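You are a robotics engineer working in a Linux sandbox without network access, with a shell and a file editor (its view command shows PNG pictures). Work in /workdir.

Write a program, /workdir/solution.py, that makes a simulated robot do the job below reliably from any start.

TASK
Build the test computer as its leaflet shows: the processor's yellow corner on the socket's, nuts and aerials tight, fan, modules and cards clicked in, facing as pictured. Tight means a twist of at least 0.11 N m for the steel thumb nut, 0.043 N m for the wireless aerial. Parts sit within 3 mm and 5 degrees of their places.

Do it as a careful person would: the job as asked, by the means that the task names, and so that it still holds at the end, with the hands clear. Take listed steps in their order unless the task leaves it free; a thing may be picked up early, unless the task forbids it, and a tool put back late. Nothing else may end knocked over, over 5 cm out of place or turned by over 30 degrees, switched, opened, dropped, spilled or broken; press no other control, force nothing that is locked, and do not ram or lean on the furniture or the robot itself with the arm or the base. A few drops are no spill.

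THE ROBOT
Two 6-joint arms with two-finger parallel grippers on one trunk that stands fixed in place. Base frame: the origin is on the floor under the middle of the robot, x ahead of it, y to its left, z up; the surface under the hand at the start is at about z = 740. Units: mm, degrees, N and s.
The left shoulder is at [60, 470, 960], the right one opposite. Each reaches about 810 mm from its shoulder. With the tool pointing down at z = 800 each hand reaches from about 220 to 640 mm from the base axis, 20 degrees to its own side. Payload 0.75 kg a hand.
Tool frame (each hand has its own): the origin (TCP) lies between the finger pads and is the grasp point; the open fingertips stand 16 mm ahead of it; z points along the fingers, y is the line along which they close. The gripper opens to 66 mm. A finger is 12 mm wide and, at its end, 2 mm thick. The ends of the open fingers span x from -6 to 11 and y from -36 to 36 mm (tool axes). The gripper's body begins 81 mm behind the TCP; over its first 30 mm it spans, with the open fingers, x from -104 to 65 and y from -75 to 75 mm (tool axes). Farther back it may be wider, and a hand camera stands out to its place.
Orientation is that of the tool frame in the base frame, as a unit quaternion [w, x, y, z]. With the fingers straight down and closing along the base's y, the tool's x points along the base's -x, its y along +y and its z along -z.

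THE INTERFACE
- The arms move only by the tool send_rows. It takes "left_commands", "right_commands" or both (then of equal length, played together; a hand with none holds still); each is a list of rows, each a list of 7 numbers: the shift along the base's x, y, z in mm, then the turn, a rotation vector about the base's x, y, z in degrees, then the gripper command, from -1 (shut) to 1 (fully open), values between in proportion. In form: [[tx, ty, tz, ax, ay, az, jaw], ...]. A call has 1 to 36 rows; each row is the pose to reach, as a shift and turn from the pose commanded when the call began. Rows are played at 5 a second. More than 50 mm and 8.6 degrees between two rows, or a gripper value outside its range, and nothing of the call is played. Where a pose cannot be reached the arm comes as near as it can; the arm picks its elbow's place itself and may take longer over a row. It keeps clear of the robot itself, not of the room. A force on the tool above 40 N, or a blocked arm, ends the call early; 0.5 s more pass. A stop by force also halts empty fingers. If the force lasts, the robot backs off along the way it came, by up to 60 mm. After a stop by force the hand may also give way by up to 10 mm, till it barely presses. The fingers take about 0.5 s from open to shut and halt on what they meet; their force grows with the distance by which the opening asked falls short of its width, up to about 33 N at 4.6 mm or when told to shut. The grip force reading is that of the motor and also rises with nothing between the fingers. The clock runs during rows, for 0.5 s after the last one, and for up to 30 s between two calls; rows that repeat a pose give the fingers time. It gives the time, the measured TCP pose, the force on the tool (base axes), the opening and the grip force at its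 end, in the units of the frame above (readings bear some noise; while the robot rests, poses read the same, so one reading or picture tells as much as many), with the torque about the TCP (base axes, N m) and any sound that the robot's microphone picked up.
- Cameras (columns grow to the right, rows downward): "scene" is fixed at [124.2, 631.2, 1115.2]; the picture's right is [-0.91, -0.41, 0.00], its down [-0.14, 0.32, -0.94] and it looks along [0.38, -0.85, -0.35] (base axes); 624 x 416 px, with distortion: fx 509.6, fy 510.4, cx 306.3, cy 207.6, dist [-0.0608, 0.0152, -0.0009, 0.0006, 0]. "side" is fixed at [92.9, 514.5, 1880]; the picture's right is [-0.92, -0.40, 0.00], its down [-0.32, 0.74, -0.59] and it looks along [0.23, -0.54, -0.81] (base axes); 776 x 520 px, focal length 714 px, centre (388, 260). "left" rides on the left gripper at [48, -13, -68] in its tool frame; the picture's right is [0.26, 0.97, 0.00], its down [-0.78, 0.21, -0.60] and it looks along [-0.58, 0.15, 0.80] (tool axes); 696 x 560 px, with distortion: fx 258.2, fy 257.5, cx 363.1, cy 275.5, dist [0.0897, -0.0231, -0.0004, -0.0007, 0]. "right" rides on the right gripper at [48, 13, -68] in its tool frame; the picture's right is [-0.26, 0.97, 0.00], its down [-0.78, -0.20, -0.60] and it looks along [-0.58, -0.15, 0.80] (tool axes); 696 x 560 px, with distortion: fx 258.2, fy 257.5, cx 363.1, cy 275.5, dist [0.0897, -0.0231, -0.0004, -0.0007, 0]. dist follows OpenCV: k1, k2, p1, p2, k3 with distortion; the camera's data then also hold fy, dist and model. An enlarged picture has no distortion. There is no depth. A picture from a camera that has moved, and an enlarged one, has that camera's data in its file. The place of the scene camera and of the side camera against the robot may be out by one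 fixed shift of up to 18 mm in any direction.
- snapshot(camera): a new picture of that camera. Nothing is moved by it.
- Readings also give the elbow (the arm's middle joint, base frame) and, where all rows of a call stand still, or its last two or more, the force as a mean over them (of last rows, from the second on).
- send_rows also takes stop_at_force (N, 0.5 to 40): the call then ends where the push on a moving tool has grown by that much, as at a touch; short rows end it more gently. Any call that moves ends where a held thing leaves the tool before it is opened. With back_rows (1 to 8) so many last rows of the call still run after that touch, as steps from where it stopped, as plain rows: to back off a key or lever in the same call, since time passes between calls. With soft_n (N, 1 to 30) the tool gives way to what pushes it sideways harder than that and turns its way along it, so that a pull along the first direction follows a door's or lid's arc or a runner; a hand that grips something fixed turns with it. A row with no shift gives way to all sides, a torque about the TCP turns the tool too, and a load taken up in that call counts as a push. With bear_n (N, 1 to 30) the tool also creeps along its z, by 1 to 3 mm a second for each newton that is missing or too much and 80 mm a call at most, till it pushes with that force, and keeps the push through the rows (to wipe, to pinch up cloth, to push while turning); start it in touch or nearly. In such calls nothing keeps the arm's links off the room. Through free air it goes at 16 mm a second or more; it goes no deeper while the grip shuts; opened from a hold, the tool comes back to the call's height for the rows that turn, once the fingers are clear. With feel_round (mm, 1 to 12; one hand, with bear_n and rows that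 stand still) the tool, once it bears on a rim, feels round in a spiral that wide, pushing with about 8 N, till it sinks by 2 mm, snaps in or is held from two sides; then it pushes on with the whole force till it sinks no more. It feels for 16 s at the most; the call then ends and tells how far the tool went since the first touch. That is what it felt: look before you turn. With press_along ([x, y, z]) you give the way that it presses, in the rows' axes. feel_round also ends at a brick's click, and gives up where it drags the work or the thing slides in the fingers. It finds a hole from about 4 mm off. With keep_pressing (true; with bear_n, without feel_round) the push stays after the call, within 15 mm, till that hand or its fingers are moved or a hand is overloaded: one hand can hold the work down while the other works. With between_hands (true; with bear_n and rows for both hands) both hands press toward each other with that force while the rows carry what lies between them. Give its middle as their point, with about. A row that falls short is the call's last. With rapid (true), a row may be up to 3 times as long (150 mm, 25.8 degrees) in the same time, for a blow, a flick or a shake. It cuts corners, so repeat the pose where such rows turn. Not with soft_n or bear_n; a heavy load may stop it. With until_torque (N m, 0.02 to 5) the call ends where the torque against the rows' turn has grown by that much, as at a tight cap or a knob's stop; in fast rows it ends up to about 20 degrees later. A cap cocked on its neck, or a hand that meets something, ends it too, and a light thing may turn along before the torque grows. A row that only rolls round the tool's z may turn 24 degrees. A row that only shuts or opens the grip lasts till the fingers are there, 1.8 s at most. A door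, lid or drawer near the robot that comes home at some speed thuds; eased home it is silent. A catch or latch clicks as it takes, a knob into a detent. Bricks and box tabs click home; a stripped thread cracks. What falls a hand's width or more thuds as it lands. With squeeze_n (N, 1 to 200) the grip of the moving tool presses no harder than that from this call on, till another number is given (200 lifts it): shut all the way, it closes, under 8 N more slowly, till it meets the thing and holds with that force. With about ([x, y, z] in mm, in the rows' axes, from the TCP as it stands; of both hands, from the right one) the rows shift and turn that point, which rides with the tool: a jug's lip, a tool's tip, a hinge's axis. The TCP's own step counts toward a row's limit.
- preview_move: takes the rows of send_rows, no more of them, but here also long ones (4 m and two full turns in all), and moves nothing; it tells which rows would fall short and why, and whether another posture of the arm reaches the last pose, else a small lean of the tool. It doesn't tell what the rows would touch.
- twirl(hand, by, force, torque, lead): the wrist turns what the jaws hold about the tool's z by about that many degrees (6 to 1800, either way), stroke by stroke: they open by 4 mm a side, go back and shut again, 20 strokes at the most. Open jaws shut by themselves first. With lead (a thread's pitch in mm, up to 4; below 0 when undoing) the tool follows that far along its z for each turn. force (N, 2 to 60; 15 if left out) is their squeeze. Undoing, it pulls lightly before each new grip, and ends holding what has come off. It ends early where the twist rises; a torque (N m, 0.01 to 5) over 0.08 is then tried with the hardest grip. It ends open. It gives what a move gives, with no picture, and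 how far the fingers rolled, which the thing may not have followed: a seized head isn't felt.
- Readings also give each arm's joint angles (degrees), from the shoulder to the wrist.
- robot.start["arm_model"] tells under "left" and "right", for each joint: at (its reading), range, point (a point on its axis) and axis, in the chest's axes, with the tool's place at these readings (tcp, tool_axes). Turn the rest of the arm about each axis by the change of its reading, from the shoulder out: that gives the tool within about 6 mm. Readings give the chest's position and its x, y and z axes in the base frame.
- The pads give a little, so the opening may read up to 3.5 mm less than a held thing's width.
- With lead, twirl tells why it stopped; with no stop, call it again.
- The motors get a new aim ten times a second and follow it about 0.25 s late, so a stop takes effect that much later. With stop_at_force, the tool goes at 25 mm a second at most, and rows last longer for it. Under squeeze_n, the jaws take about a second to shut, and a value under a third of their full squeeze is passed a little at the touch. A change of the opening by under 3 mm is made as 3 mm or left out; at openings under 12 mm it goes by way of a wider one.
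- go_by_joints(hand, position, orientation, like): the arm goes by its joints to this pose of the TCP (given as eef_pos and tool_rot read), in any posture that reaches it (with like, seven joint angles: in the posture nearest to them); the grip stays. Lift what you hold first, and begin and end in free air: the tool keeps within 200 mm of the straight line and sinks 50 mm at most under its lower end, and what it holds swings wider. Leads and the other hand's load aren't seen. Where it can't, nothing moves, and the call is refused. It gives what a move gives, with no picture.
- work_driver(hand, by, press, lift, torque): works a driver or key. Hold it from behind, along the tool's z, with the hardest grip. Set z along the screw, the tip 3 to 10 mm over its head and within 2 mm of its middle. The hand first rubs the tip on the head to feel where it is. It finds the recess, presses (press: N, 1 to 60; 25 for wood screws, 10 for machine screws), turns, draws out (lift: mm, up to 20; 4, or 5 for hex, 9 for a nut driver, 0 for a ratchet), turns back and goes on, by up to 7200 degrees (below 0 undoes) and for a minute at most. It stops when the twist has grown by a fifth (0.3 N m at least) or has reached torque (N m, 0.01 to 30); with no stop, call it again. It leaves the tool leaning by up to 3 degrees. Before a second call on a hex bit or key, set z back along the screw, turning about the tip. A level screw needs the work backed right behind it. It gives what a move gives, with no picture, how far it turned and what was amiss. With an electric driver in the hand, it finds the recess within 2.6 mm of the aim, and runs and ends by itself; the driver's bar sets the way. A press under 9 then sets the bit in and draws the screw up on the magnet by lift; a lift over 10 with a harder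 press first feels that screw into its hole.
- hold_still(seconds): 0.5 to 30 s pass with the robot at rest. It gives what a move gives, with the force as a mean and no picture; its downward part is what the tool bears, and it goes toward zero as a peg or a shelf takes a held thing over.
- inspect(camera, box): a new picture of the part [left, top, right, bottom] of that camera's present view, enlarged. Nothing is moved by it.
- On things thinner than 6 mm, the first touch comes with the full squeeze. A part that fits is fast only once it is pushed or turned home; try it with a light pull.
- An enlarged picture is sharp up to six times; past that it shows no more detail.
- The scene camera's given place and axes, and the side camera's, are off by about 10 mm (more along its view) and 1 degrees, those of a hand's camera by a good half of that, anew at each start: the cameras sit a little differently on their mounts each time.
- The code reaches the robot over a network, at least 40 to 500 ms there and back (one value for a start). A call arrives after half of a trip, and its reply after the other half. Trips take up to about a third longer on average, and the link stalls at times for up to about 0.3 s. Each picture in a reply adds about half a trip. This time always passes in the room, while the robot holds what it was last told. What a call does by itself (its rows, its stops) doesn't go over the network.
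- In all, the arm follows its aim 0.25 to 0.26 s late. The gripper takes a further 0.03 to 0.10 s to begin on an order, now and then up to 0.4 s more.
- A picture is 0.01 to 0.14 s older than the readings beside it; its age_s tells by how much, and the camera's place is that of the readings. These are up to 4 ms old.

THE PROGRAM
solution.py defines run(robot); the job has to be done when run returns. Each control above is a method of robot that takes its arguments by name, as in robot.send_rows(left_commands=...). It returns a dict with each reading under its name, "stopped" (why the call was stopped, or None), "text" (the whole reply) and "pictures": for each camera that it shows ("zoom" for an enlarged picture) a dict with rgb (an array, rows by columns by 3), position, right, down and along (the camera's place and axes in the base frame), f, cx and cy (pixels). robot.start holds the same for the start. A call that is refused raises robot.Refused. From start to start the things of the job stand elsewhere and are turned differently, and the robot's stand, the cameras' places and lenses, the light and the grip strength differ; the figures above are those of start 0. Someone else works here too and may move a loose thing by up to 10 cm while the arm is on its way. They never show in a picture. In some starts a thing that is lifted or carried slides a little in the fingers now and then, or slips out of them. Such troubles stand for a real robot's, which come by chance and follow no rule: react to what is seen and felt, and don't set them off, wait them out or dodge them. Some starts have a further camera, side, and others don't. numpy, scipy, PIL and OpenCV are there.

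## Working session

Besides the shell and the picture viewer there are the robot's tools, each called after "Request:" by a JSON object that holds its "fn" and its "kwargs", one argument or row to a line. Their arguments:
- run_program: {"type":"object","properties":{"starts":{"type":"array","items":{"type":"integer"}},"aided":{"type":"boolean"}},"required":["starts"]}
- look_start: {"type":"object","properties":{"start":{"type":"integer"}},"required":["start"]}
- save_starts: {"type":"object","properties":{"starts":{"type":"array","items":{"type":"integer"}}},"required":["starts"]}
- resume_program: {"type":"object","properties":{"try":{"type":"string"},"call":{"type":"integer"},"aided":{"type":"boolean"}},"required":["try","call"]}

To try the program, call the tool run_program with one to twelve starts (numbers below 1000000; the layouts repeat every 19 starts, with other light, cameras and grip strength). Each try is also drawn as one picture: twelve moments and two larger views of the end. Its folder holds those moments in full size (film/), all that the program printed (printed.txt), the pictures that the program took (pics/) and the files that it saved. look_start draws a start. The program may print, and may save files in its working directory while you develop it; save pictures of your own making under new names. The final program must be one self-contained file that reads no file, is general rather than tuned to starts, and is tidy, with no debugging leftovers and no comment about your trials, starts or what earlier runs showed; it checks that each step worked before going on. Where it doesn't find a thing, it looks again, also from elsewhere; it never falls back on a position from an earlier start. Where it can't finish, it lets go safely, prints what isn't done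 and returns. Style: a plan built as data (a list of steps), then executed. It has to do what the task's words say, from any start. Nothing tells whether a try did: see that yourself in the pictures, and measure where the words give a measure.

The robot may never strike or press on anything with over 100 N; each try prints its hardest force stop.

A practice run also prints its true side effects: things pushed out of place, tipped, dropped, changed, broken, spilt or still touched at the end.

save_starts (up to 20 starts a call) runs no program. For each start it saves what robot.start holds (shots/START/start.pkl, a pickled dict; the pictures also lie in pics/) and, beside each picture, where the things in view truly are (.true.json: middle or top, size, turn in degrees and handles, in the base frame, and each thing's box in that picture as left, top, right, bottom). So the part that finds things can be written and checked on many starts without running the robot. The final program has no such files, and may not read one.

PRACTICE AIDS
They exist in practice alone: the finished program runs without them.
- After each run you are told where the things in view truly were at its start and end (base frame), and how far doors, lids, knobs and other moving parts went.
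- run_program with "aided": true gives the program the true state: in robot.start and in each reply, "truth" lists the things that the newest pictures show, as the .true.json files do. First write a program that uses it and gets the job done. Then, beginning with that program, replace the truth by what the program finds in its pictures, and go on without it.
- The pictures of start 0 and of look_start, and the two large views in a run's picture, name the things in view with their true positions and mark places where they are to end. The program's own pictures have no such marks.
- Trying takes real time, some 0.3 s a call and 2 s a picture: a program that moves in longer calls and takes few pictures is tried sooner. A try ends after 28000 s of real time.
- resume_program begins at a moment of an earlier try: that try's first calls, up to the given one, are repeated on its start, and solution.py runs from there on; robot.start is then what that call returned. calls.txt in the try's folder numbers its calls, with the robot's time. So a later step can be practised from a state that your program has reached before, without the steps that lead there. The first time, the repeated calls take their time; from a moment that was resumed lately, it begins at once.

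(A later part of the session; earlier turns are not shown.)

```bash
cd /workdir && for f in src/i_search.py src/j_arm.py; do echo "#### $f"; cat $f; done
```

```text
#### src/i_search.py
from h_sight import *


# ---------------------------------------------------------------- finding the parts

# Log of red and of blue over green, log brightness against the mat, and log roughness: means, then spreads.
BACKDROP = np.array([(-0.31, 0.20, 0.0, -3.9, 0.05, 0.04, 0.22, 0.5), (-0.38, 0.25, -0.45, -3.5, 0.09, 0.06, 0.3, 0.6),
                     (0.15, -0.25, -0.06, -3.9, 0.06, 0.05, 0.2, 0.4), (0.19, -0.30, -0.5, -3.4, 0.07, 0.08, 0.3, 0.5)])
MATERIALS = {"copper": (0.43, -0.37, -0.6, -1.9, 0.16, 0.15, 0.55, 0.8),
             "dark": (-0.03, 0.03, -0.85, -2.9, 0.1, 0.09, 0.42, 0.75),
             "steel": (0, -0.02, 0.05, -2.3, 0.11, 0.1, 0.45, 0.6),
             "white": (0, 0, 0.5, -2.9, 0.07, 0.06, 0.3, 0.85),
             "red": (1.04, -0.05, -1.1, -2.7, 0.38, 0.17, 0.45, 0.7),
             "orange": (0.46, -0.58, 0, -3.1, 0.12, 0.22, 0.3, 0.65),
             "yellow": (0.08, -1.23, 0.4, -3.1, 0.07, 0.33, 0.35, 0.85),
             "blue": (-0.6, 0.53, -0.5, -3.2, 0.22, 0.08, 0.35, 0.6),
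             "lime": (-0.58, -0.55, 0.5, -2.6, 0.13, 0.22, 0.3, 0.6),
             "gold": (0.04, -0.5, -0.2, -2.0, 0.07, 0.2, 0.35, 0.5),
             "green": (-0.55, -0.11, -0.6, -2.9, 0.16, 0.12, 0.4, 0.8)}
NAMES = list(MATERIALS)


def mat_colour(views):
    x, y = np.meshgrid(np.arange(-150, 125, 12), np.r_[-335:-150:12, 160:340:12])
    points, colours = np.c_[x.ravel(), y.ravel(), np.full(x.size, MAT)], []
    for view in views:
        pixels = view.project(points)
        colours.append(sample(view.smooth, pixels)[view.shows(pixels) & (norm(points - view.camera[:3, 3], axis=1) < 400)])
    return np.median(np.vstack(colours), 0)


def likeness(view):
    """For every second pixel and each material, how likely the pixel shows it; below zero where nothing is seen."""
    if view.materials is None:
        shade = np.log(view.smooth[::2, ::2] + 8) - np.log(view.mat + 8)
        raw = np.log(view.rgb[..., 1] + np.float32(8))
        rough = cv2.GaussianBlur(np.abs(raw - cv2.GaussianBlur(raw, (0, 0), 1.2)), (0, 0), 1.5)[::2, ::2]
        traits = np.dstack([shade[..., 0] - shade[..., 1] - 0.29, shade[..., 2] - shade[..., 1] + 0.19, shade[..., 1],
                            np.log(rough + 0.01)]).astype(np.float32)
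        chances = np.dstack([(1 + (((traits - row[:4]) / row[4:]) ** 2).sum(2) / 8) ** -6 / row[4:].prod()
                             for row in np.vstack([list(MATERIALS.values()), BACKDROP]).astype(np.float32)])
        own, rest = chances[..., :len(NAMES)], chances[..., len(NAMES):].sum(2, keepdims=True)
        view.materials = (own / (0.75 * own + 0.25 * own.sum(2, keepdims=True) + rest + 0.5)).astype(np.float16)
        view.materials[view.free[::2, ::2] < 0.5] = -1
        view.materials[[0, -1]] = view.materials[:, [0, -1]] = -1
    return view.materials


def nearest_views(views, point, count):
    """The views that show a point best."""
    around = point + 12 * np.vstack([np.eye(3), -np.eye(3)])
    worth = [view.shows(view.project(around)).mean() ** 2 * view.focal[0] / norm(view.camera[:3, 3] - point)
             * (unit(view.camera[:3, 3] - point)[2] + 0.6) for view in views]
    return [views[index] for index in np.argsort(worth)[::-1][:count] if worth[index] > 0.3 * max(worth)]


class Search:
    """Looks for parts in some views of a stretch of the table, apart from the things that are known."""

    def __init__(self, views, known, veiled, low=(-215, -470), high=(260, 470)):
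        self.views, self.known, self.strokes = views, list(known), {}
        self.veils = {view: (likeness(view)[..., 0] >= 0).astype(np.float32) for view in views}
        for shape, frame, share in veiled:
            self.veil(shape, frame, share)
        self.grid = np.stack(np.meshgrid(*[np.arange(a, b, 5.0) for a, b in zip(low, high)], [8, 20, 34, 52],
                                         indexing="ij"), -1)
        self.cells = {view: self.cells_of(view, self.grid) for view in views}
        self.nearness = {view: (250 / norm(self.grid - view.camera[:3, 3], axis=-1).astype(np.float32)) ** 4 for view in views}

    def veil(self, shape, frame, share=0.0):
        """Lets the colours count only by a share where a thing shows."""
        for view, veil in self.veils.items():
            local = carry(inverse(view.camera) @ frame, shape.skin)
            local = local[local[:, 2] > 0.35 * norm(local, axis=1)]
            if len(local) > 2:
                hull = cv2.convexHull((view.pixels(local) / 2).astype(np.int32))
                np.minimum(veil, cv2.fillConvexPoly(np.ones_like(veil), hull, share), out=veil)

    def take(self, shape, frame):
        self.known.append((shape, frame))
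        self.veil(shape, frame)

    def cells_of(self, view, points):
        height, width = self.veils[view].shape
        columns, rows = np.moveaxis((view.project(points) / 2 + 0.5).astype(np.int32), -1, 0)
        return np.clip(rows, 0, height - 1) * width + np.clip(columns, 0, width - 1)

    def materials(self, view, cells, which):
        """How likely some cells of a view show some materials, and which of the cells count."""
        share = self.veils[view].ravel()[cells]
        return likeness(view).reshape(-1, len(NAMES))[cells, which] * share, share > 0

    def colour_score(self, shape, frames, views, count):
        """How well the colours in the views suit a shape at each of many poses, from 0 to 1."""
        some = np.nonzero(shape.colours != "")[0]
        some = some[pick_some(count, len(some))]
        which = [NAMES.index(colour) for colour in shape.colours[some]]
        turned = np.swapaxes(frames[:, :3, :3], 1, 2)
        points, normals = shape.points[some] @ turned + frames[:, None, :3, 3], shape.normals[some] @ turned
        total, weights = 0, np.full(len(frames), 1e-9)
        for view in views:
            values, seen = self.materials(view, self.cells_of(view, points), which)
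            weight = np.maximum((unit(view.camera[:3, 3] - points) * normals).sum(2), 0) * np.where(seen, 1, 0.25)
            total, weights = total + (weight * np.where(seen, values, 0.15)).sum(1), weights + weight.sum(1)
        return total / weights

    def edge_score(self, shape, frames, views, count):
        """How well the edges in the views suit a shape at each of many poses, from 0 to 1."""
        lines = np.vstack([shape.edges] + [line for line, _ in shape.flanks] * 2)
        radii = np.concatenate([np.zeros(len(shape.edges))] + [side * radii for side in (-1, 1) for _, radii in shape.flanks])
        some = pick_some(count, len(lines))
        points, along, one, other = lines[some].transpose(1, 0, 2)[:, None] @ np.swapaxes(frames[:, :3, :3], 1, 2)
        total, weights = 0, np.full(len(frames), 1e-9)
        for view in views:
            if view not in self.strokes:
                self.strokes[view] = view.strokes(2).astype(np.float16)
            ray = view.camera[:3, 3] - points - frames[:, None, :3, 3]
            spots = points + frames[:, None, :3, 3] + radii[some, None] * unit(np.cross(along, ray))
            pixels = view.project(spots)
            weight = (np.maximum((one * ray).sum(2), (other * ray).sum(2)) > 0) | (radii[some] != 0)
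            values = stroke_scores(self.strokes[view], pixels, view.project(spots + along) - pixels)
            total = total + (weight * np.where(view.shows(pixels), values, 0.2)).sum(1)
            weights = weights + weight.sum(1)
        return total / weights

    def rest_score(self, shape, frames):
        """Near 1 for poses in which a shape neither floats nor stands in the table or in known things."""
        points = carry_balls(frames, shape.feet)[..., :3]
        gap = points[..., 2].copy()
        for other, frame in self.known:
            local = carry(inverse(frame), points)
            near = ((local > other.low - 10) & (local < other.high + 10)).all(-1)
            gap[near] = np.minimum(gap[near], depth_in(other.solids, local[near]).min(1))
        return 1 / (1 + np.maximum(np.abs(gap.min(1)) - 2, 0) / 12)

    def score(self, shape, frames, views, count=70):
        return (self.colour_score(shape, frames, views, count) * (0.1 + self.edge_score(shape, frames, views, count))
                * self.rest_score(shape, frames))

    def spots(self, kind, count):
        """The places where a kind's colour shows most."""
        votes, weights = 0, 0.3
        for view in self.views:
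            values, seen = self.materials(view, self.cells[view], NAMES.index(kind.colour))
            votes, weights = votes + seen * self.nearness[view] * values, weights + seen * self.nearness[view]
        votes = cv2.GaussianBlur((votes / weights).astype(np.float32), (0, 0), 0.7 if kind.round else 1.3)
        spots, least = [], 0.3 * votes.max()
        while len(spots) < count and votes.max() > least:
            spots.append(self.grid[np.unravel_index(votes.argmax(), votes.shape)])
            votes[norm(self.grid[..., :2] - spots[-1][:2], axis=-1) < 18 + 0.15 * kind.shape.radius] = 0
        return spots

    def improve(self, shape, frame, views, spread, rounds):
        """Draws poses about one, again and again about the best of them; gives the last score and pose."""
        about, random = pose(-shape.middle), np.random.default_rng(0)
        frame, spread = frame @ inverse(about), np.array(spread, float)
        for _ in range(rounds):
            steps = random.normal(size=(70, 6)) * spread
            tried = np.tile(frame, (len(steps), 1, 1))
            tried[:, :3, 3] += steps[:, :3]
            tried[:, :3, :3] = Rotation.from_rotvec(steps[:, 3:], degrees=True).as_matrix() @ frame[:3, :3]
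            worth = self.score(shape, tried @ about, views)
            best = steps[np.argsort(-worth)[:8]]
            frame, spread = nudged(frame, best.mean(0)), 0.4 * spread + 0.6 * best.std(0)
        return self.score(shape, (frame @ about)[None], views, 400)[0], frame @ about

    def guesses(self, kind, spot):
        """For each way that a part may rest, the pose about a spot that suits the colours best, with its score."""
        shape, views = kind.shape, nearest_views(self.views, spot, 4)
        for up in kind.rests if views else []:
            on_end = up in UP and kind.round
            turns = [rz(yaw) @ turn(90 * np.cross(up, UP[0])) for yaw in ([0] if on_end else range(0, 360, 12))]
            height, reach = np.abs(up) @ (shape.high - shape.middle), 2 if on_end else 0.2 * shape.radius
            frames = np.array([pose((spot[0] + x, spot[1] + y, level + height), rotation) @ pose(-shape.middle)
                               for rotation in turns for level in (1, MAT + 1) for x, y in ((0, 0), *(reach * CORNERS))])
            scores = self.colour_score(shape, frames, views, 60)
            yield scores.max(), (frames[scores.argmax()], views, (reach, reach, 5, 0, 0, 8))

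    def weigh(self, kind, frame, spreads):
        """Fits a part's edges from a pose on; gives how sure the result is, and its pose."""
        shape = kind.shape
        views = nearest_views(self.views, carry(frame, shape.middle), 5)
        others = [(other.solids, place) for other, place in self.known
                  if norm(carry(place, other.middle) - frame[:3, 3]) < other.radius + shape.radius + 40]
        frame, support, _ = fit(shape, frame, views, spreads, (frame, trust(4, 6)), others)
        colours = self.colour_score(shape, frame[None], views, 600)[0]
        return support * colours ** 0.7 * self.rest_score(shape, frame[None])[0] ** 2, frame

    def find(self, kind, hints=()):
        """How sure the likeliest pose of a part of some kind is, and that pose."""
        def best(found, count):
            return [one for _, one in sorted(found, key=lambda one: -one[0])[:count]]
        shape = kind.shape
        guesses = [guess for spot in self.spots(kind, 8) for guess in self.guesses(kind, spot)]
        level = [self.improve(shape, *guess, 5) for guess in best(guesses, 9)]
        leaning = [self.improve(shape, frame, nearest_views(self.views, carry(frame, shape.middle), 4),
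                                (5, 5, 4, 14, 14, 7), 7) for frame in best(level, 4)]
        fitted = [self.weigh(kind, frame, (2.5, 1.5, 1, 0.7)) for frame in best(level, 2) + best(leaning, 3)]
        fitted += [self.weigh(kind, frame, (1, 0.7)) for frame in [*kind.holders, *hints]]
        return max((self.weigh(kind, frame @ twin, (1.5, 1, 0.7, 0.5)) for frame in best(fitted, 1) for twin in kind.twins),
                   key=lambda found: found[0], default=(0, None))
#### src/j_arm.py
from i_search import *


# ---------------------------------------------------------------- the arms

OFFSET, HAND = 59.55, 199.74
LIMITS = np.array([(-120, 120), (-70, 62), (30, 158), (-165, 165), (14, 118), (-165, 165)], float)
STIFFNESS = np.radians([60, 290, 220, 10, 37, 10])     # N m per degree
CALIBRATION_SPREAD = np.r_[[60] * 3, 1, 1, 20, [2] * 6, [0.2] * 3, [0.7] * 3, [0.15] * 3]


def chain(sign, joints):
    """The tool's pose in the robot's base frame, with a point on each joint's axis and those axes."""
    rotation, place = np.eye(3), np.array([60, -470 * sign, 960.0])
    points, axes = [], []
    for index, link in enumerate(((0, 0, 0), (OFFSET, 0, 300), (0, 0, 300), (0, 0, 0), (0, 0, 0), (0, 0, HAND))):
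        axis = np.array((0, 1.0, 0) if index in (1, 2, 4) else (0, 0, sign))
        points.append(place)
        axes.append(rotation @ axis)
        rotation = rotation @ turn(axis * joints[index])
        place = place + rotation @ link
    return pose(place, rotation), np.array(points), np.array(axes)


def unchain(sign, frames):
    """Joint angles for one or many tool poses in the robot's base frame; not a number where out of reach."""
    wrist = frames[..., :3, 3] - HAND * frames[..., :3, 2] - [60, -470 * sign, 960]
    upper, span = np.hypot(OFFSET, 300), norm(wrist, axis=-1)
    span = np.where((span < upper + 300) & (span > 10), span, np.nan)
    swing, bend = np.arctan2(wrist[..., 1], wrist[..., 0]), np.arctan2(OFFSET, 300)
    shoulder = np.arccos(wrist[..., 2] / span) - np.arccos((upper ** 2 + span ** 2 - 9e4) / (2 * upper * span)) - bend
    elbow = np.pi - np.arccos((upper ** 2 + 9e4 - span ** 2) / (600 * upper)) + bend
    cos, sin, pitch = np.cos(swing)[..., None], np.sin(swing)[..., None], (shoulder + elbow)[..., None]
    ahead, y = cos * frames[..., 0, :3] + sin * frames[..., 1, :3], cos * frames[..., 1, :3] - sin * frames[..., 0, :3]
    x = np.cos(pitch) * ahead - np.sin(pitch) * frames[..., 2, :3]
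    z = np.sin(pitch) * ahead + np.cos(pitch) * frames[..., 2, :3]
    return np.degrees(np.stack([sign * swing, shoulder, elbow, sign * np.arctan2(y[..., 2], x[..., 2]),
                                np.arccos(np.clip(z[..., 2], -1, 1)), sign * np.arctan2(z[..., 1], -z[..., 0])], -1))


def torques(points, axes, place, force):
    """The joint torques (N m) that a force at a place makes."""
    return (np.cross(place - points, force) * axes).sum(1) / 1000


def weight_torques(sign, joints):
    """The torques that the arm's own weight makes."""
    tool, points, axes = chain(sign, joints)
    links = ((7.85, (points[1] + points[2]) / 2, 2), (8.83, (points[2] + points[3]) / 2, 3),
             (8.83, points[3] + 100 * tool[:3, 2], 6))
    return sum(torques(points, axes, place, (0, 0, -weight)) * (np.arange(6) < count) for weight, place, count in links)


class Arm:
    """One arm: what it reads, what it was told, and how its readings relate to the world."""

    def __init__(self, side, reply):
        self.side, self.sign = side, 1 if side == "right" else -1
        s = self.sign
        self.mount = pose((48, 13 * s, -68), square(np.array(
            [(-0.2578 * s, 0.9662, 0), (-0.7749, -0.2066 * s, -0.5974), (-0.5772, -0.1542 * s, 0.8019)]).T))
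        self.mount = nudged(self.mount, np.array([-0.4, -0.42 * s, 0.15, -0.01 * s, 0.045, -0.1 * s]))
        self.eye = self.mount
        self.rough_base, self.errors, self.sightings = pose((0, 0, -TABLE)), np.zeros(21), []
        self.lean, self.trim = np.zeros(6), np.zeros(6)
        self.held, self.in_hand, self.jaw = None, None, OPEN
        self.rest = np.array([5, -32, 118, 0, 85, 5.0])
        self.note(reply)
        self.start_afresh()

    def start_afresh(self):
        """Takes the pose that is read for the one that was asked."""
        self.aim, self.lean, self.trim = self.read, np.zeros(6), np.zeros(6)
        self.command = chain(self.sign, self.read + self.lag(self.read, self.lean))[0]

    def note(self, reply):
        w, x, y, z = reply[self.side + "_tool_rot"]
        frame = pose(reply[self.side + "_eef_pos"], Rotation.from_quat([x, y, z, w]).as_matrix())
        self.read = unchain(self.sign, frame)
        self.gap = reply[self.side + "_finger_gap"]

    @property
    def base(self):
        return nudged(self.rough_base, self.errors[:6])

    def bend(self, read):
        """By how much the joints truly differ from their readings."""
        load = weight_torques(self.sign, read)
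        return self.errors[6:12] + np.insert(self.errors[12:15], [0, 2, 3], 0) * load

    def tool_at(self, read):
        return self.base @ chain(self.sign, read + self.bend(read))[0] @ nudged(np.eye(4), self.errors[15:])

    @property
    def tool(self):
        return self.tool_at(self.read)

    def true_joints(self, frames):
        return unchain(self.sign, inverse(self.base) @ frames @ inverse(nudged(np.eye(4), self.errors[15:])))

    def margin(self, frames):
        """How many degrees the joints stay within their limits at one or many poses."""
        joints = self.true_joints(frames)
        return np.nan_to_num(np.minimum(joints - LIMITS[:, 0], LIMITS[:, 1] - joints).min(-1), nan=-99)

    def read_for(self, frame):
        joints = self.true_joints(frame)
        return joints - self.bend(joints - self.errors[6:12]) if np.isfinite(joints).all() else joints

    def lag(self, read, lean):
        """How far the command has to lead each joint, against its sag and its friction on the side it leans to."""
        load = weight_torques(self.sign, read)
        friction = np.array([0.08, 0.085 * abs(load[1]), 0.25, 0.04, 0.08, 0.04])
        return load * [0, -0.15, -0.085, -0.5, -0.37, 0] + lean * friction

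    def correction(self, miss):
        """The change of the joints that makes up for a small miss, sparing those that have much friction."""
        tool, points, axes = chain(self.sign, self.read)
        slopes = np.c_[np.radians(np.cross(axes, tool[:3, 3] - points)), axes].T
        back = self.base[:3, :3].T
        weight = slopes.T @ trust(0.2, 0.4)
        return np.linalg.solve(weight @ slopes + np.diag(np.array([0.2, 0.4, 0.2, 1, 1, 1]) ** -2.0),
                               weight @ np.r_[back @ miss[:3], back @ miss[3:]])

    def learn(self, read, apparent, information):
        """Fits the arm's errors to all sightings of the mainboard, given where it has just seemed to lie."""
        tool = inverse(apparent) @ self.tool_at(read)
        about_tool = np.eye(6)
        about_tool[:3, 3:] = np.radians(np.cross(tool[:3, 3], np.eye(3))).T
        scatter = np.linalg.inv(information) + about_tool @ np.linalg.inv(trust(0.35, 0.06)) @ about_tool.T
        self.sightings.append((read, tool, np.linalg.inv(scatter)))
        for _ in range(3 if len(self.sightings) < 4 else 1):
            belief = np.diag(CALIBRATION_SPREAD ** -2.0)
            pull = -belief @ self.errors
            for joints, seen, weight in self.sightings[:12] + self.sightings[12:][-30:]:
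                slopes, miss = self._slopes(joints), offset(np.eye(4), self.tool_at(joints) @ inverse(seen))
                weight = weight / (1 + (len(self.sightings) > 3) * miss @ weight @ miss / 60)
                belief += slopes.T @ weight @ slopes
                pull -= slopes.T @ weight @ miss
            self.errors = self.errors + np.linalg.solve(belief, pull)

    def _slopes(self, read):
        """How the tool moves, as a shift and turn about the world's origin, with each of the errors."""
        base, load = self.base, weight_torques(self.sign, read)
        tool, points, axes = chain(self.sign, read + self.bend(read))
        tool, axes = base @ tool, axes @ base[:3, :3].T

        def turning(places, about):
            return np.c_[np.radians(np.cross(places, about)), about]
        joints = turning(carry(base, points), axes)
        return np.vstack([np.eye(3, 6), turning(base[:3, 3], np.eye(3)), joints, (joints * load[:, None])[[1, 2, 4]],
                          np.c_[tool[:3, :3].T, np.zeros((3, 3))], turning(tool[:3, 3], tool[:3, :3].T)]).T

    def link_balls(self, read):
        """Balls along the upper arm and the forearm."""
        points = carry(self.base, chain(self.sign, read + self.errors[6:12])[1])
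        return np.c_[np.vstack([np.linspace(points[1], points[2], 6), np.linspace(points[2], points[3], 7)[1:]]),
                     np.full(12, 45)]
```

```bash
cd /workdir && for f in src/k_cell.py src/l_survey.py src/m_grips.py; do echo "#### $f"; cat $f; done
```

```text
#### src/k_cell.py
from j_arm import *


# ---------------------------------------------------------------- moving among the things

class Setback(Exception):
    """A step did not go as planned; the message says how."""


class Thing:
    """Something on the table, with its pose where that is known."""

    def __init__(self, name, shape, frame=None, kind=None):
        self.name, self.shape, self.frame, self.kind = name, shape, frame, kind
        self.holder, self.fitted = None, False


def ball_gap(balls, others):
    """The least distance from each set of balls to some other balls."""
    large = balls[..., balls.reshape(-1, *balls.shape[-2:])[0, :, 3] > 0, :]
    gaps = cdist(large.reshape(-1, 4)[:, :3], others[:, :3]) - others[:, 3]
    return (gaps.min(1).reshape(large.shape[:-1]) - large[..., 3]).min(-1)


class Cell:
    """The robot and what it knows of the table."""

    def __init__(self, robot):
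        self.robot = robot
        self.arms = [Arm(side, robot.start) for side in ("left", "right")]
        self.things, self.heard = [], ""

    def other(self, arm):
        return self.arms[1 - self.arms.index(arm)]

    def call(self, control, **arguments):
        reply = getattr(self.robot, control)(**arguments)
        for arm in self.arms:
            arm.note(reply)
            if arm.held and arm.held.holder is arm:
                arm.held.frame = arm.tool @ arm.in_hand
        self.heard += reply["text"]
        return reply

    def room(self, balls, skip=()):
        """How far each ball is from the table and from the things that lie on it, up to 30 mm."""
        flat = balls.reshape(-1, 4)
        room = np.minimum(flat[:, 2] - flat[:, 3], 30)
        for thing in self.things:
            if thing.frame is None or thing in skip or any(arm.held is thing for arm in self.arms):
                continue
            shape = thing.shape
            top = carry(thing.frame, shape.corners)[:, 2].max()
            near = np.nonzero(flat[:, 2] - flat[:, 3] - top < room)[0]
            local = carry(inverse(thing.frame), flat[near, :3])
            close = norm(local - np.clip(local, shape.low, shape.high), axis=1) - flat[near, 3] < room[near]
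            near, local = near[close], local[close]
            for part in range(0, len(near), 8000):
                some = near[part:part + 8000]
                room[some] = np.minimum(room[some], depth_in(shape.solids, local[part:part + 8000]).min(1) - flat[some, 3])
        return room.reshape(balls.shape[:-1])

    def load_balls(self, arm, gap=None):
        """Balls that fill a gripper and what it holds, in its tool frame."""
        balls = hand_balls(arm.sign, arm.gap if gap is None else gap)
        return np.vstack([balls, carry_balls(arm.in_hand, arm.held.shape.balls)]) if arm.held else balls

    def arm_balls(self, arm):
        return np.vstack([carry_balls(arm.tool, self.load_balls(arm)), arm.link_balls(arm.read)])

    def send(self, arm, reads, gaps=None, loads=None, relax=False, **options):
        """Plays joint readings to be reached, one a row, with the jaws' openings and the joint torques to push with.

        With relax, the command ends in the middle of the joints' friction, where they do not creep.
        """
        poses = []
        for index, read in enumerate(reads):
            arm.lean = np.clip(arm.lean + (read - arm.aim) / 0.08, -1, 1)
            arm.trim = arm.trim * np.exp(-np.abs(read - arm.aim).max() / 25)
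            arm.aim = read
            aim = read + arm.lag(read, arm.lean) + arm.trim + (0 if loads is None else loads[index] / STIFFNESS)
            poses.append(chain(arm.sign, aim)[0])
        if relax:
            arm.lean = arm.lean * 0.0
            poses.append(chain(arm.sign, arm.aim + arm.lag(arm.aim, arm.lean) + arm.trim)[0])
        gaps = [arm.jaw] * len(poses) if gaps is None else gaps
        rows, last = [], arm.command
        for frame, gap in zip(poses, gaps):
            distance, angle = apart(last, frame)
            rows += [(step, gap) for step in between(last, frame, int(max(distance / 48, angle / 8.3)) + 1)]
            last = frame
        while rows:
            count = next((index for index, (frame, _) in enumerate(rows[:36]) if apart(arm.command, frame)[1] > 160), 36)
            batch, rows = rows[:count], rows[count:]
            commands = [[*offset(arm.command, frame), float(np.clip(gap / 33 - 1, -1, 1))] for frame, gap in batch]
            reply = self.call("send_rows", **{arm.side + "_commands": commands}, **options)
            arm.command, arm.jaw = batch[-1]
            if reply["stopped"]:
                arm.start_afresh()
                raise Setback(f"the {arm.side} arm was stopped: {reply['stopped']}")
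        return reply

    def line(self, arm, frame, pace=12, **options):
        """Moves the tool straight to a pose, by so many millimetres a row."""
        start = arm.tool_at(arm.aim)
        distance, angle = apart(start, frame)
        reads = [arm.read_for(step) for step in between(start, frame, int(max(distance, 4 * angle) / pace) + 1)]
        if not np.isfinite(reads).all():
            raise Setback(f"the {arm.side} arm does not reach")
        return self.send(arm, reads + reads[-1:] * 2, **options)

    def trim(self, arm, share=0.6):
        """Corrects the commands to come by a share of how far the tool now is from its aim."""
        change = share * arm.correction(offset(arm.tool, arm.tool_at(arm.aim)))
        arm.lean = np.where(np.abs(change) > 0.15, np.sign(change), arm.lean)
        arm.trim = np.clip(arm.trim + change, -1.5, 1.5)

    def close_in(self, arm, frame, direction, stops=(9, 4), relax=False):
        """Comes to a pose along a direction, stopping short of it to make up for the arm's sag and friction."""
        for short in stops:
            self.line(arm, shifted(frame, -short * np.asarray(direction)), 7)
            self.trim(arm)
        return self.line(arm, frame, 5, relax=relax)

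    def way_room(self, arm, start, end):
        """The room along a way that is straight in the joints, less what a moving arm needs."""
        count = int(np.abs((end - start) * [1, 1, 0.8, 0.4, 0.4, 0.3]).max() / 1.5) + 2
        reads = np.linspace(start, end, count)
        base, bend = arm.base, arm.bend((start + end) / 2)
        tools = np.array([base @ chain(arm.sign, read + bend)[0] for read in reads])
        balls = carry_balls(tools, self.load_balls(arm))
        room = self.room(balls).min(1)
        links = np.array([arm.link_balls(read) for read in reads[::3]])
        others = self.arm_balls(self.other(arm))
        others = others[others[:, 3] > 4]
        room = np.minimum(room, ball_gap(balls[:, balls[0, :, 3] > 4], others) - 5)
        room[::3] = np.minimum(room[::3], ball_gap(links, others) - 5)
        return room, np.minimum(norm(tools[:, :3, 3] - tools[0, :3, 3], axis=1),
                                norm(tools[:, :3, 3] - tools[-1, :3, 3], axis=1))

    def way_is_free(self, arm, start, end):
        room, from_ends = self.way_room(arm, start, end)
        return (room > np.minimum(min(room[0], room[-1]) - 1.5 + 0.25 * from_ends, 16)).all()

    def raised(self, arm, read, height):
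        """The posture that lifts the tool by a height, drawn toward the shoulder as far as its reach needs."""
        tool = arm.tool_at(read)
        inward = unit((carry(arm.base, [60, -470 * arm.sign, 960]) - tool[:3, 3]) * [1, 1, 0])
        for draw in (0, 20, 50, 100):
            frame = shifted(tool, draw * inward + [0, 0, height])
            if arm.margin(frame) > -4:
                return arm.read_for(frame)
        return read - np.array([0, 0.12, 0, 0, 0, 0]) * height

    def route(self, arm, goal):
        """Postures by which an arm gets to a posture without touching anything, or None."""
        known = {}

        def free(start, end):
            key = start.tobytes() + end.tobytes()
            if key not in known:
                known[key] = self.way_is_free(arm, start, end)
            return known[key]
        heights = sorted(itertools.product((0, 40, 90, 160), repeat=2), key=sum)
        for by_way_of in ([], [arm.rest]):
            for up, down in heights:
                way = ([arm.aim] + [self.raised(arm, arm.aim, up)] * (up > 0) + by_way_of
                       + [self.raised(arm, goal, down)] * (down > 0) + [goal])
                if all(free(start, end) for start, end in zip(way, way[1:])):
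                    return way
        return None

    def go(self, arm, goal):
        """Takes an arm to a posture through free air, moving the other arm aside if need be."""
        way = self.route(arm, goal) if np.isfinite(goal).all() else None
        other = self.other(arm)
        if way is None and np.abs(other.read - other.rest).max() > 5:
            self.follow(other, self.route(other, other.rest))
            way = self.route(arm, goal) if np.isfinite(goal).all() else None
        self.follow(arm, way)

    def follow(self, arm, way):
        if way is None:
            raise Setback(f"no free way for the {arm.side} arm")
        reads = []
        for start, end in zip(way, way[1:]):
            sweep = np.abs((end - start) * [10, 10, 8, 5, 5, 4.5]).max()
            count = int(sweep / (26 if arm.held else 36)) + 2
            share = np.arange(1, count + 1) / count
            reads += list(start + np.outer(share - 0.09 * np.sin(2 * np.pi * share), end - start))
        self.send(arm, reads + reads[-1:] * 2, relax=True)

    def travel(self, arm, frame):
        self.go(arm, arm.read_for(frame))

    def jaws(self, arm, gap, **options):
        """Opens or shuts a gripper where it stands."""
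        commands = [[0.0] * 6 + [float(np.clip(gap / 33 - 1, -1, 1))]] * 2
        arm.jaw = gap
        return self.call("send_rows", **{arm.side + "_commands": commands}, **options)

    # ------------------------------------------------------------ looking

    def view_of(self, arm, picture):
        """A hand camera's picture, placed in the world, and the joint readings that it was taken at."""
        camera = pose(picture["position"], square(np.stack([picture[axis] for axis in ("right", "down", "along")], 1)))
        read = unchain(arm.sign, camera @ inverse(arm.mount))
        view = View(picture, arm.tool_at(read) @ arm.eye)
        view.arm, view.read, view.picture = arm, read, picture
        mask_fingers(view, arm.tool_at(read), arm.gap)
        other = self.other(arm)
        balls = np.vstack([carry_balls(other.tool, BODY_BALLS), other.link_balls(other.read)])
        for *middle, radius in carry_balls(inverse(view.camera), balls):
            if middle[2] > 0.5 * norm(middle):
                cv2.circle(view.free, view.pixels(np.array(middle)).astype(int).tolist(),
                           int(view.focal[0] * radius / middle[2]), 0, -1)
        mask_fingers(view, other.tool, other.gap, 1.5)
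        return view

    def look(self, arm, doubt=(2, 0.3)):
        """Takes a picture; where the mainboard shows in it, the arm's errors are learnt from that."""
        view = self.view_of(arm, self.robot.snapshot(camera=arm.side)["pictures"][arm.side])
        found = board_by_specks(view, *doubt, tries=int(20 + 60 * doubt[1]))
        view.anchored = found is not None and found[1] >= 14
        view.found = found
        if view.anchored:
            arm.learn(view.read, found[0], found[2])
            view.camera = inverse(found[0]) @ view.camera
        return view

    def zoom(self, view, points, margin=8):
        """An enlarged picture of some points from where a view was taken; None if they lie outside it."""
        pixels = view.project(points)
        low, high = np.maximum(pixels.min(0) - margin, 0), np.minimum(pixels.max(0) + margin, view.size - 1)
        if (high <= low).any():
            return None
        half = max(((high - low) / view.size).max(), 1 / 6) * (view.size - 1) / 2
        middle = np.clip((low + high) / 2, half, view.size - 1 - half)
        corners = np.r_[middle - half, middle + half].round().astype(int).tolist()
        close = self.view_of(view.arm, self.robot.inspect(camera=view.arm.side, box=corners)["pictures"]["zoom"])
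        close.camera = view.camera @ inverse(view.arm.tool_at(view.read) @ view.arm.eye) @ close.camera
        return close
#### src/l_survey.py
from k_cell import *


# ---------------------------------------------------------------- the first look round

def leaflet_shape():
    """The room behind the tray in which the leaflet leans."""
    return Shape([box(290 + 0.35 * low, 0, 240 - 0.7 * low, 480, low, low + 27) for low in range(0, 270, 27)], spacing=60)


def viewpoints(cell, arm, target, distance, steepness=(0, 15, 30, 45), rolls=(-60, -30, 0, 30, 60), room=15):
    """Tool poses, within reach and clear of everything, from which a point shows ahead of the fingers."""
    directions = [rz(heading) @ ry(-tilt) @ [0, 0, -1.0] for tilt in steepness
                  for heading in (range(0, 360, 30) if tilt else [0])]
    ahead = pose(-(arm.eye[:3, 3] + distance * unit([-0.12, 0, 1])))
    frames = np.array([pose(target, facing(direction, roll + 30 * arm.sign)) @ ahead
                       for direction in directions for roll in rolls])
    frames = frames[arm.margin(frames) > 2]
    if len(frames):
        frames = frames[cell.room(carry_balls(frames, cell.load_balls(arm))).min(1) > room]
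    return frames


def effort(arm, frames):
    """About how far an arm has to go to each pose."""
    return norm((arm.true_joints(frames) - arm.read) * [10, 10, 8, 4, 4, 3], axis=-1)


def find_mainboard(cell, arm):
    """Finds the mainboard for one arm, and its camera's place on the gripper."""
    pictures = [cell.robot.start["pictures"][arm.side]]
    for x, y, height in ((330, 110, 270), (390, 40, 300), (300, 220, 330), (420, 160, 330), (270, 30, 260)):
        on_table = arm.base @ pose((x, -y * arm.sign, TABLE + height), facing(rz(25 * arm.sign) @ ry(-28) @ [0, 0, -1], 0))
        if arm.margin(on_table) < 0:
            continue
        cell.travel(arm, on_table)
        pictures.append(cell.robot.snapshot(camera=arm.side)["pictures"][arm.side])
        arm.eye, support = eye_in_tool(pictures[-3:], arm.mount, arm.gap)
        view = cell.view_of(arm, pictures[-1])
        patch_found = green_patch(view, PCB)
        if support < 0.4 or patch_found is None:
            continue
        middle, angle = patch_found
        for quarter in (0, 90, -90, 180):
            board = pose((*middle, 0), rz(angle + quarter)) @ pose((0, -15, 0))
            guess = cell.view_of(arm, pictures[-1])
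            guess.camera = inverse(board) @ view.camera
            found = board_by_specks(guess, 30, 3, tries=250)
            if found and found[1] >= 14:
                arm.rough_base = inverse(board) @ arm.rough_base
                arm.learn(guess.read, found[0], found[2])
                return
    raise Setback(f"the {arm.side} hand does not see the mainboard")


def calibrate(cell, arm):
    """Looks at the mainboard from several sides, to learn the arm's errors."""
    views, seen = [], [arm.read]
    for index, (x, y) in enumerate(((-40, 40), (30, 0), (-40, -30), (0, 70), (-50, 10), (20, 50), (-20, -20)) * 2):
        if len(arm.sightings) >= 7:
            break
        frames = viewpoints(cell, arm, (x, 15 - y * arm.sign, PCB), (230, 270)[index % 2], (0, 20, 38), room=25)
        if not len(frames):
            continue
        novelty = cdist(arm.true_joints(frames) * [3, 2, 1.5, 1, 1, 0.7], np.array(seen) * [3, 2, 1.5, 1, 1, 0.7]).min(1)
        cell.travel(arm, frames[np.argmax(np.minimum(novelty, 45 + 12 * len(seen)) - 0.05 * effort(arm, frames))])
        seen.append(arm.read)
        views.append(cell.look(arm, (14, 2) if len(arm.sightings) < 3 else (5, 0.7)))
    if len(arm.sightings) < 4:
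        raise Setback(f"the {arm.side} hand sees too little of the mainboard")
    arm.eye = refine_eye([view.picture for view in views], arm.eye, arm.gap)
    return views


def refine_eye(pictures, eye, gap):
    frame, _, _ = fit(Fingers(gap), np.eye(4), [View(picture, eye) for picture in pictures], (0.3, 0.15),
                      (np.eye(4), trust(2, 0.5)))
    return inverse(frame) @ eye


def survey(cell, arm, spots):
    """Pictures of some spots of the table."""
    views = []
    for x, y in spots:
        for distance in (290, 340, 400):
            frames = viewpoints(cell, arm, (x, y, MAT), distance, (0, 12, 24, 36), room=25)
            if len(frames):
                cell.travel(arm, frames[np.argmin(effort(arm, frames) + 900 * frames[:, 2, 2])])
                views.append(cell.look(arm))
                break
    return views


def look_round(cell):
    """Finds the mainboard with both hands and takes pictures of all the table around it."""
    for arm in cell.arms:
        cell.go(arm, arm.rest)
    views = []
    for arm in cell.arms:
        find_mainboard(cell, arm)
        other = cell.other(arm)
        if not other.sightings:
            other.rough_base = arm.base
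        cell.things = [Thing("unseen things", Shape([box(0, 0, 600, 1000, 0, 115)], spacing=100), np.eye(4)),
                       Thing("leaflet", leaflet_shape(), np.eye(4))]
        views += calibrate(cell, arm)
        views += survey(cell, arm, [(x, -y * arm.sign) for x, y in
                                    ((150, 40), (130, 210), (130, 370), (0, 300), (-130, 370), (-130, 220), (-160, 50))])
        cell.go(arm, arm.rest)
    for view in views:
        if not view.anchored:
            view.camera = view.arm.tool_at(view.read) @ view.arm.eye
    return views
#### src/m_grips.py
from l_survey import *


# ---------------------------------------------------------------- ways to hold the parts

PAD = np.array([(x, 0, z) for z in (15, 11, 7, 3) for x in (0, 3.5, 7)], float)
PAD_WEIGHTS = np.repeat([4, 3, 2, 1], 3) / 30


def needed_room(balls):
    """How far each ball of a hand has to stay from things, in its tool frame."""
    return 0.3 + 0.04 * (TIP - balls[:, 2])


class Grips:
    """The ways to hold a kind of part: the tool's pose in the part's frame, the width, and how poor each grip is."""

    def __init__(self, kind, pinches, alike, weight, centre):
        self.kind, self.weight, self.centre = kind, weight, np.array(centre, float)
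        self.alike = np.array([pose(rotation=rz(angle)) for angle in range(0, 360, alike)])
        rows = [row for pinch in pinches for row in self._pinches(*pinch)]
        self.frames, self.widths, self.flaws, self.pushes = (np.array(column) for column in zip(*rows))

    def _pinches(self, solid, axis, spots, depths, flaw, pushes):
        """Grips across an axis of a solid, the fingertips so deep past each spot; pushes: how far off its middle."""
        middle, half = solid[:3], solid[3:6]
        closing, width = np.eye(3)[axis], 2 * half[axis]
        face = np.where(closing, 99, half if not solid[6] else [3.6, 3.6, half[2]])
        balls = hand_balls(0, width + 6)
        balls = balls[(balls[:, 2] < -12)]
        for spot, depth, angle, side in itertools.product(spots, depths, range(0, 360, 10), (-1, 1)):
            along = turn(angle * closing) @ np.roll(closing, 1)
            axes = np.stack([np.cross(side * closing, along), side * closing, along], 1)
            frame = pose(np.insert(spot, axis, middle[axis]), axes) @ pose((-3.5, 0, depth - TIP))
            pad = carry(frame, PAD)
            cover = PAD_WEIGHTS * (np.abs(pad - middle) < face + 0.3).all(1)
            if cover.sum() < (0.3 if min(face) > 3.2 else 0.15):
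                continue
            touch = cover @ pad / cover.sum()
            if (depth_in(self.kind.shape.solids, carry(frame, balls[:, :3])).min(1) < balls[:, 3] + 1).any():
                continue
            lever = norm(np.cross(touch - self.centre, closing))
            yield (frame, width, flaw + 3 * (1 - cover.sum()) ** 2 + 0.06 * self.weight * lever,
                   abs(touch[0]) <= pushes and along[2] < 0.2)


def grid(*axes):
    return np.array(list(itertools.product(*axes)), float)


def card_grips(kind, alike, weight, places, others=()):
    body = kind.shape.solids[0]
    top = kind.shape.high[2]
    faces = (body, 1, grid(places, (top - 10, top - 20)), (6,), 0, max(0.3 * body[3], 10))
    return Grips(kind, [faces, *others], alike, weight, body[:3])


def all_grips():
    def body(kind, index=0):
        return kind.shape.solids[index]
    whole_processor, whole_memory = box(0, 0, 40, 40, 0, 6)[0], box(0, 0, 126, 5, 0, 36)[0]
    return {grips.kind: grips for grips in (
        Grips(PROCESSOR, [(whole_processor, axis, [(0, 3.5)], (0.5, 1.5, 2.5), 0, 99) for axis in (0, 1)], 360, 0.2, (0, 0, 3)),
        Grips(SINK, [(body(SINK), 1, grid((-12, 0, 12), (9, 15)), (5,), 0, 99),
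                     (body(SINK), 0, grid((-12, 0, 12), (15,)), (5,), 1, 99)], 180, 2.5, (0, 0, 9)),
        Grips(NUT, [(body(NUT), 1, grid((0,), (10, 14, 18)), (3, 6), 0, 99)], 15, 0.3, (0, 0, 13)),
        Grips(FAN, [(body(FAN), 1, grid((-12, 0, 12), (8,)), (3, 5.5), 0, 99)], 90, 0.4, (0, 0, 7)),
        Grips(AERIAL, [(body(AERIAL), 1, grid((0,), (50, 70, 90)), (7,), 0.5, 99),
                       (box(0, 0, 14, 14, 0, 34)[0] + np.eye(7)[6], 1, grid((0,), (14, 26)), (7,), 0, 99)],
              15, 0.2, (0, 0, 45)),
        card_grips(MEMORY, 180, 0.3, (-56, -38, -18, 0, 18, 38, 56),
                   [(whole_memory, 2, grid((-45, -22, 0, 22, 45), (0,)), (2.5,), 2, -1)]),
        card_grips(YELLOW, 180, 0.3, (-16, 0, 16), [(body(YELLOW), 0, grid((0,), (16, 24, 32)), (2, 5), 0.5, 99)]),
        card_grips(ORANGE, 180, 0.2, (-5, 0, 5), [(body(ORANGE), 0, grid((0,), (20, 29, 38)), (1.5, 3.5), 0.5, 99)]),
        card_grips(GRAPHICS, 360, 1.5, (-60, -40, -20, 0, 20, 40, 60),
                   [(body(GRAPHICS), 2, grid((-64, -52, 52, 64), (0,)), (4, 7), 1, -1)]),
        card_grips(SOUND, 360, 0.3, (-24, -10, 0, 10, 24), [(box(0, 0, 70, 9, 6, 50)[0], 2, grid((-24, 24), (0,)), (3,), 1, -1)]))}


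def hold_costs(cell, arm, part, place, rise, chosen=None):
    """For each grip, how awkward it is for an arm on a part at a place, with the best tool pose and opening for it.

    The arm also has to reach that pose raised by rise.
    """
    grips = cell.grips[part.kind]
    frames, widths = chosen or (grips.frames, grips.widths)
    tools = place @ grips.alike[:, None] @ frames
    costs, gaps = np.full(tools.shape[:2], np.inf), np.zeros(tools.shape[:2])
    margin = np.minimum(arm.margin(tools), arm.margin(pose((0, 0, rise)) @ tools))
    valid = (margin > 1.5) & (tools[..., 2, 2] < 0.1)
    for spare, price in ((20, 0), (11, 0.7), (6, 2)):
        for width in np.unique(widths):
            some = valid & (widths == width) & (costs > price + 1)
            if not some.any():
                continue
            gap = min(width + spare, OPEN)
            balls = np.vstack([hand_balls(arm.sign, gap), hand_balls(arm.sign, width)[:2 * len(FINGER_BALLS)]])
            slack = (cell.room(carry_balls(tools[some], balls), [part]) - needed_room(balls)).min(1)
            cost = np.where(slack > 0, price + 3 * np.exp(-np.abs(slack) / 2), np.inf)
            gaps[some] = np.where(cost < costs[some], gap, gaps[some])
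            costs[some] = np.minimum(costs[some], cost)
    costs += 3 * np.exp(-np.abs(margin) / 5) + 2.5 * (1 + tools[..., 2, 2])
    best = costs.argmin(0), np.arange(len(frames))
    return costs[best], tools[best], gaps[best]
```

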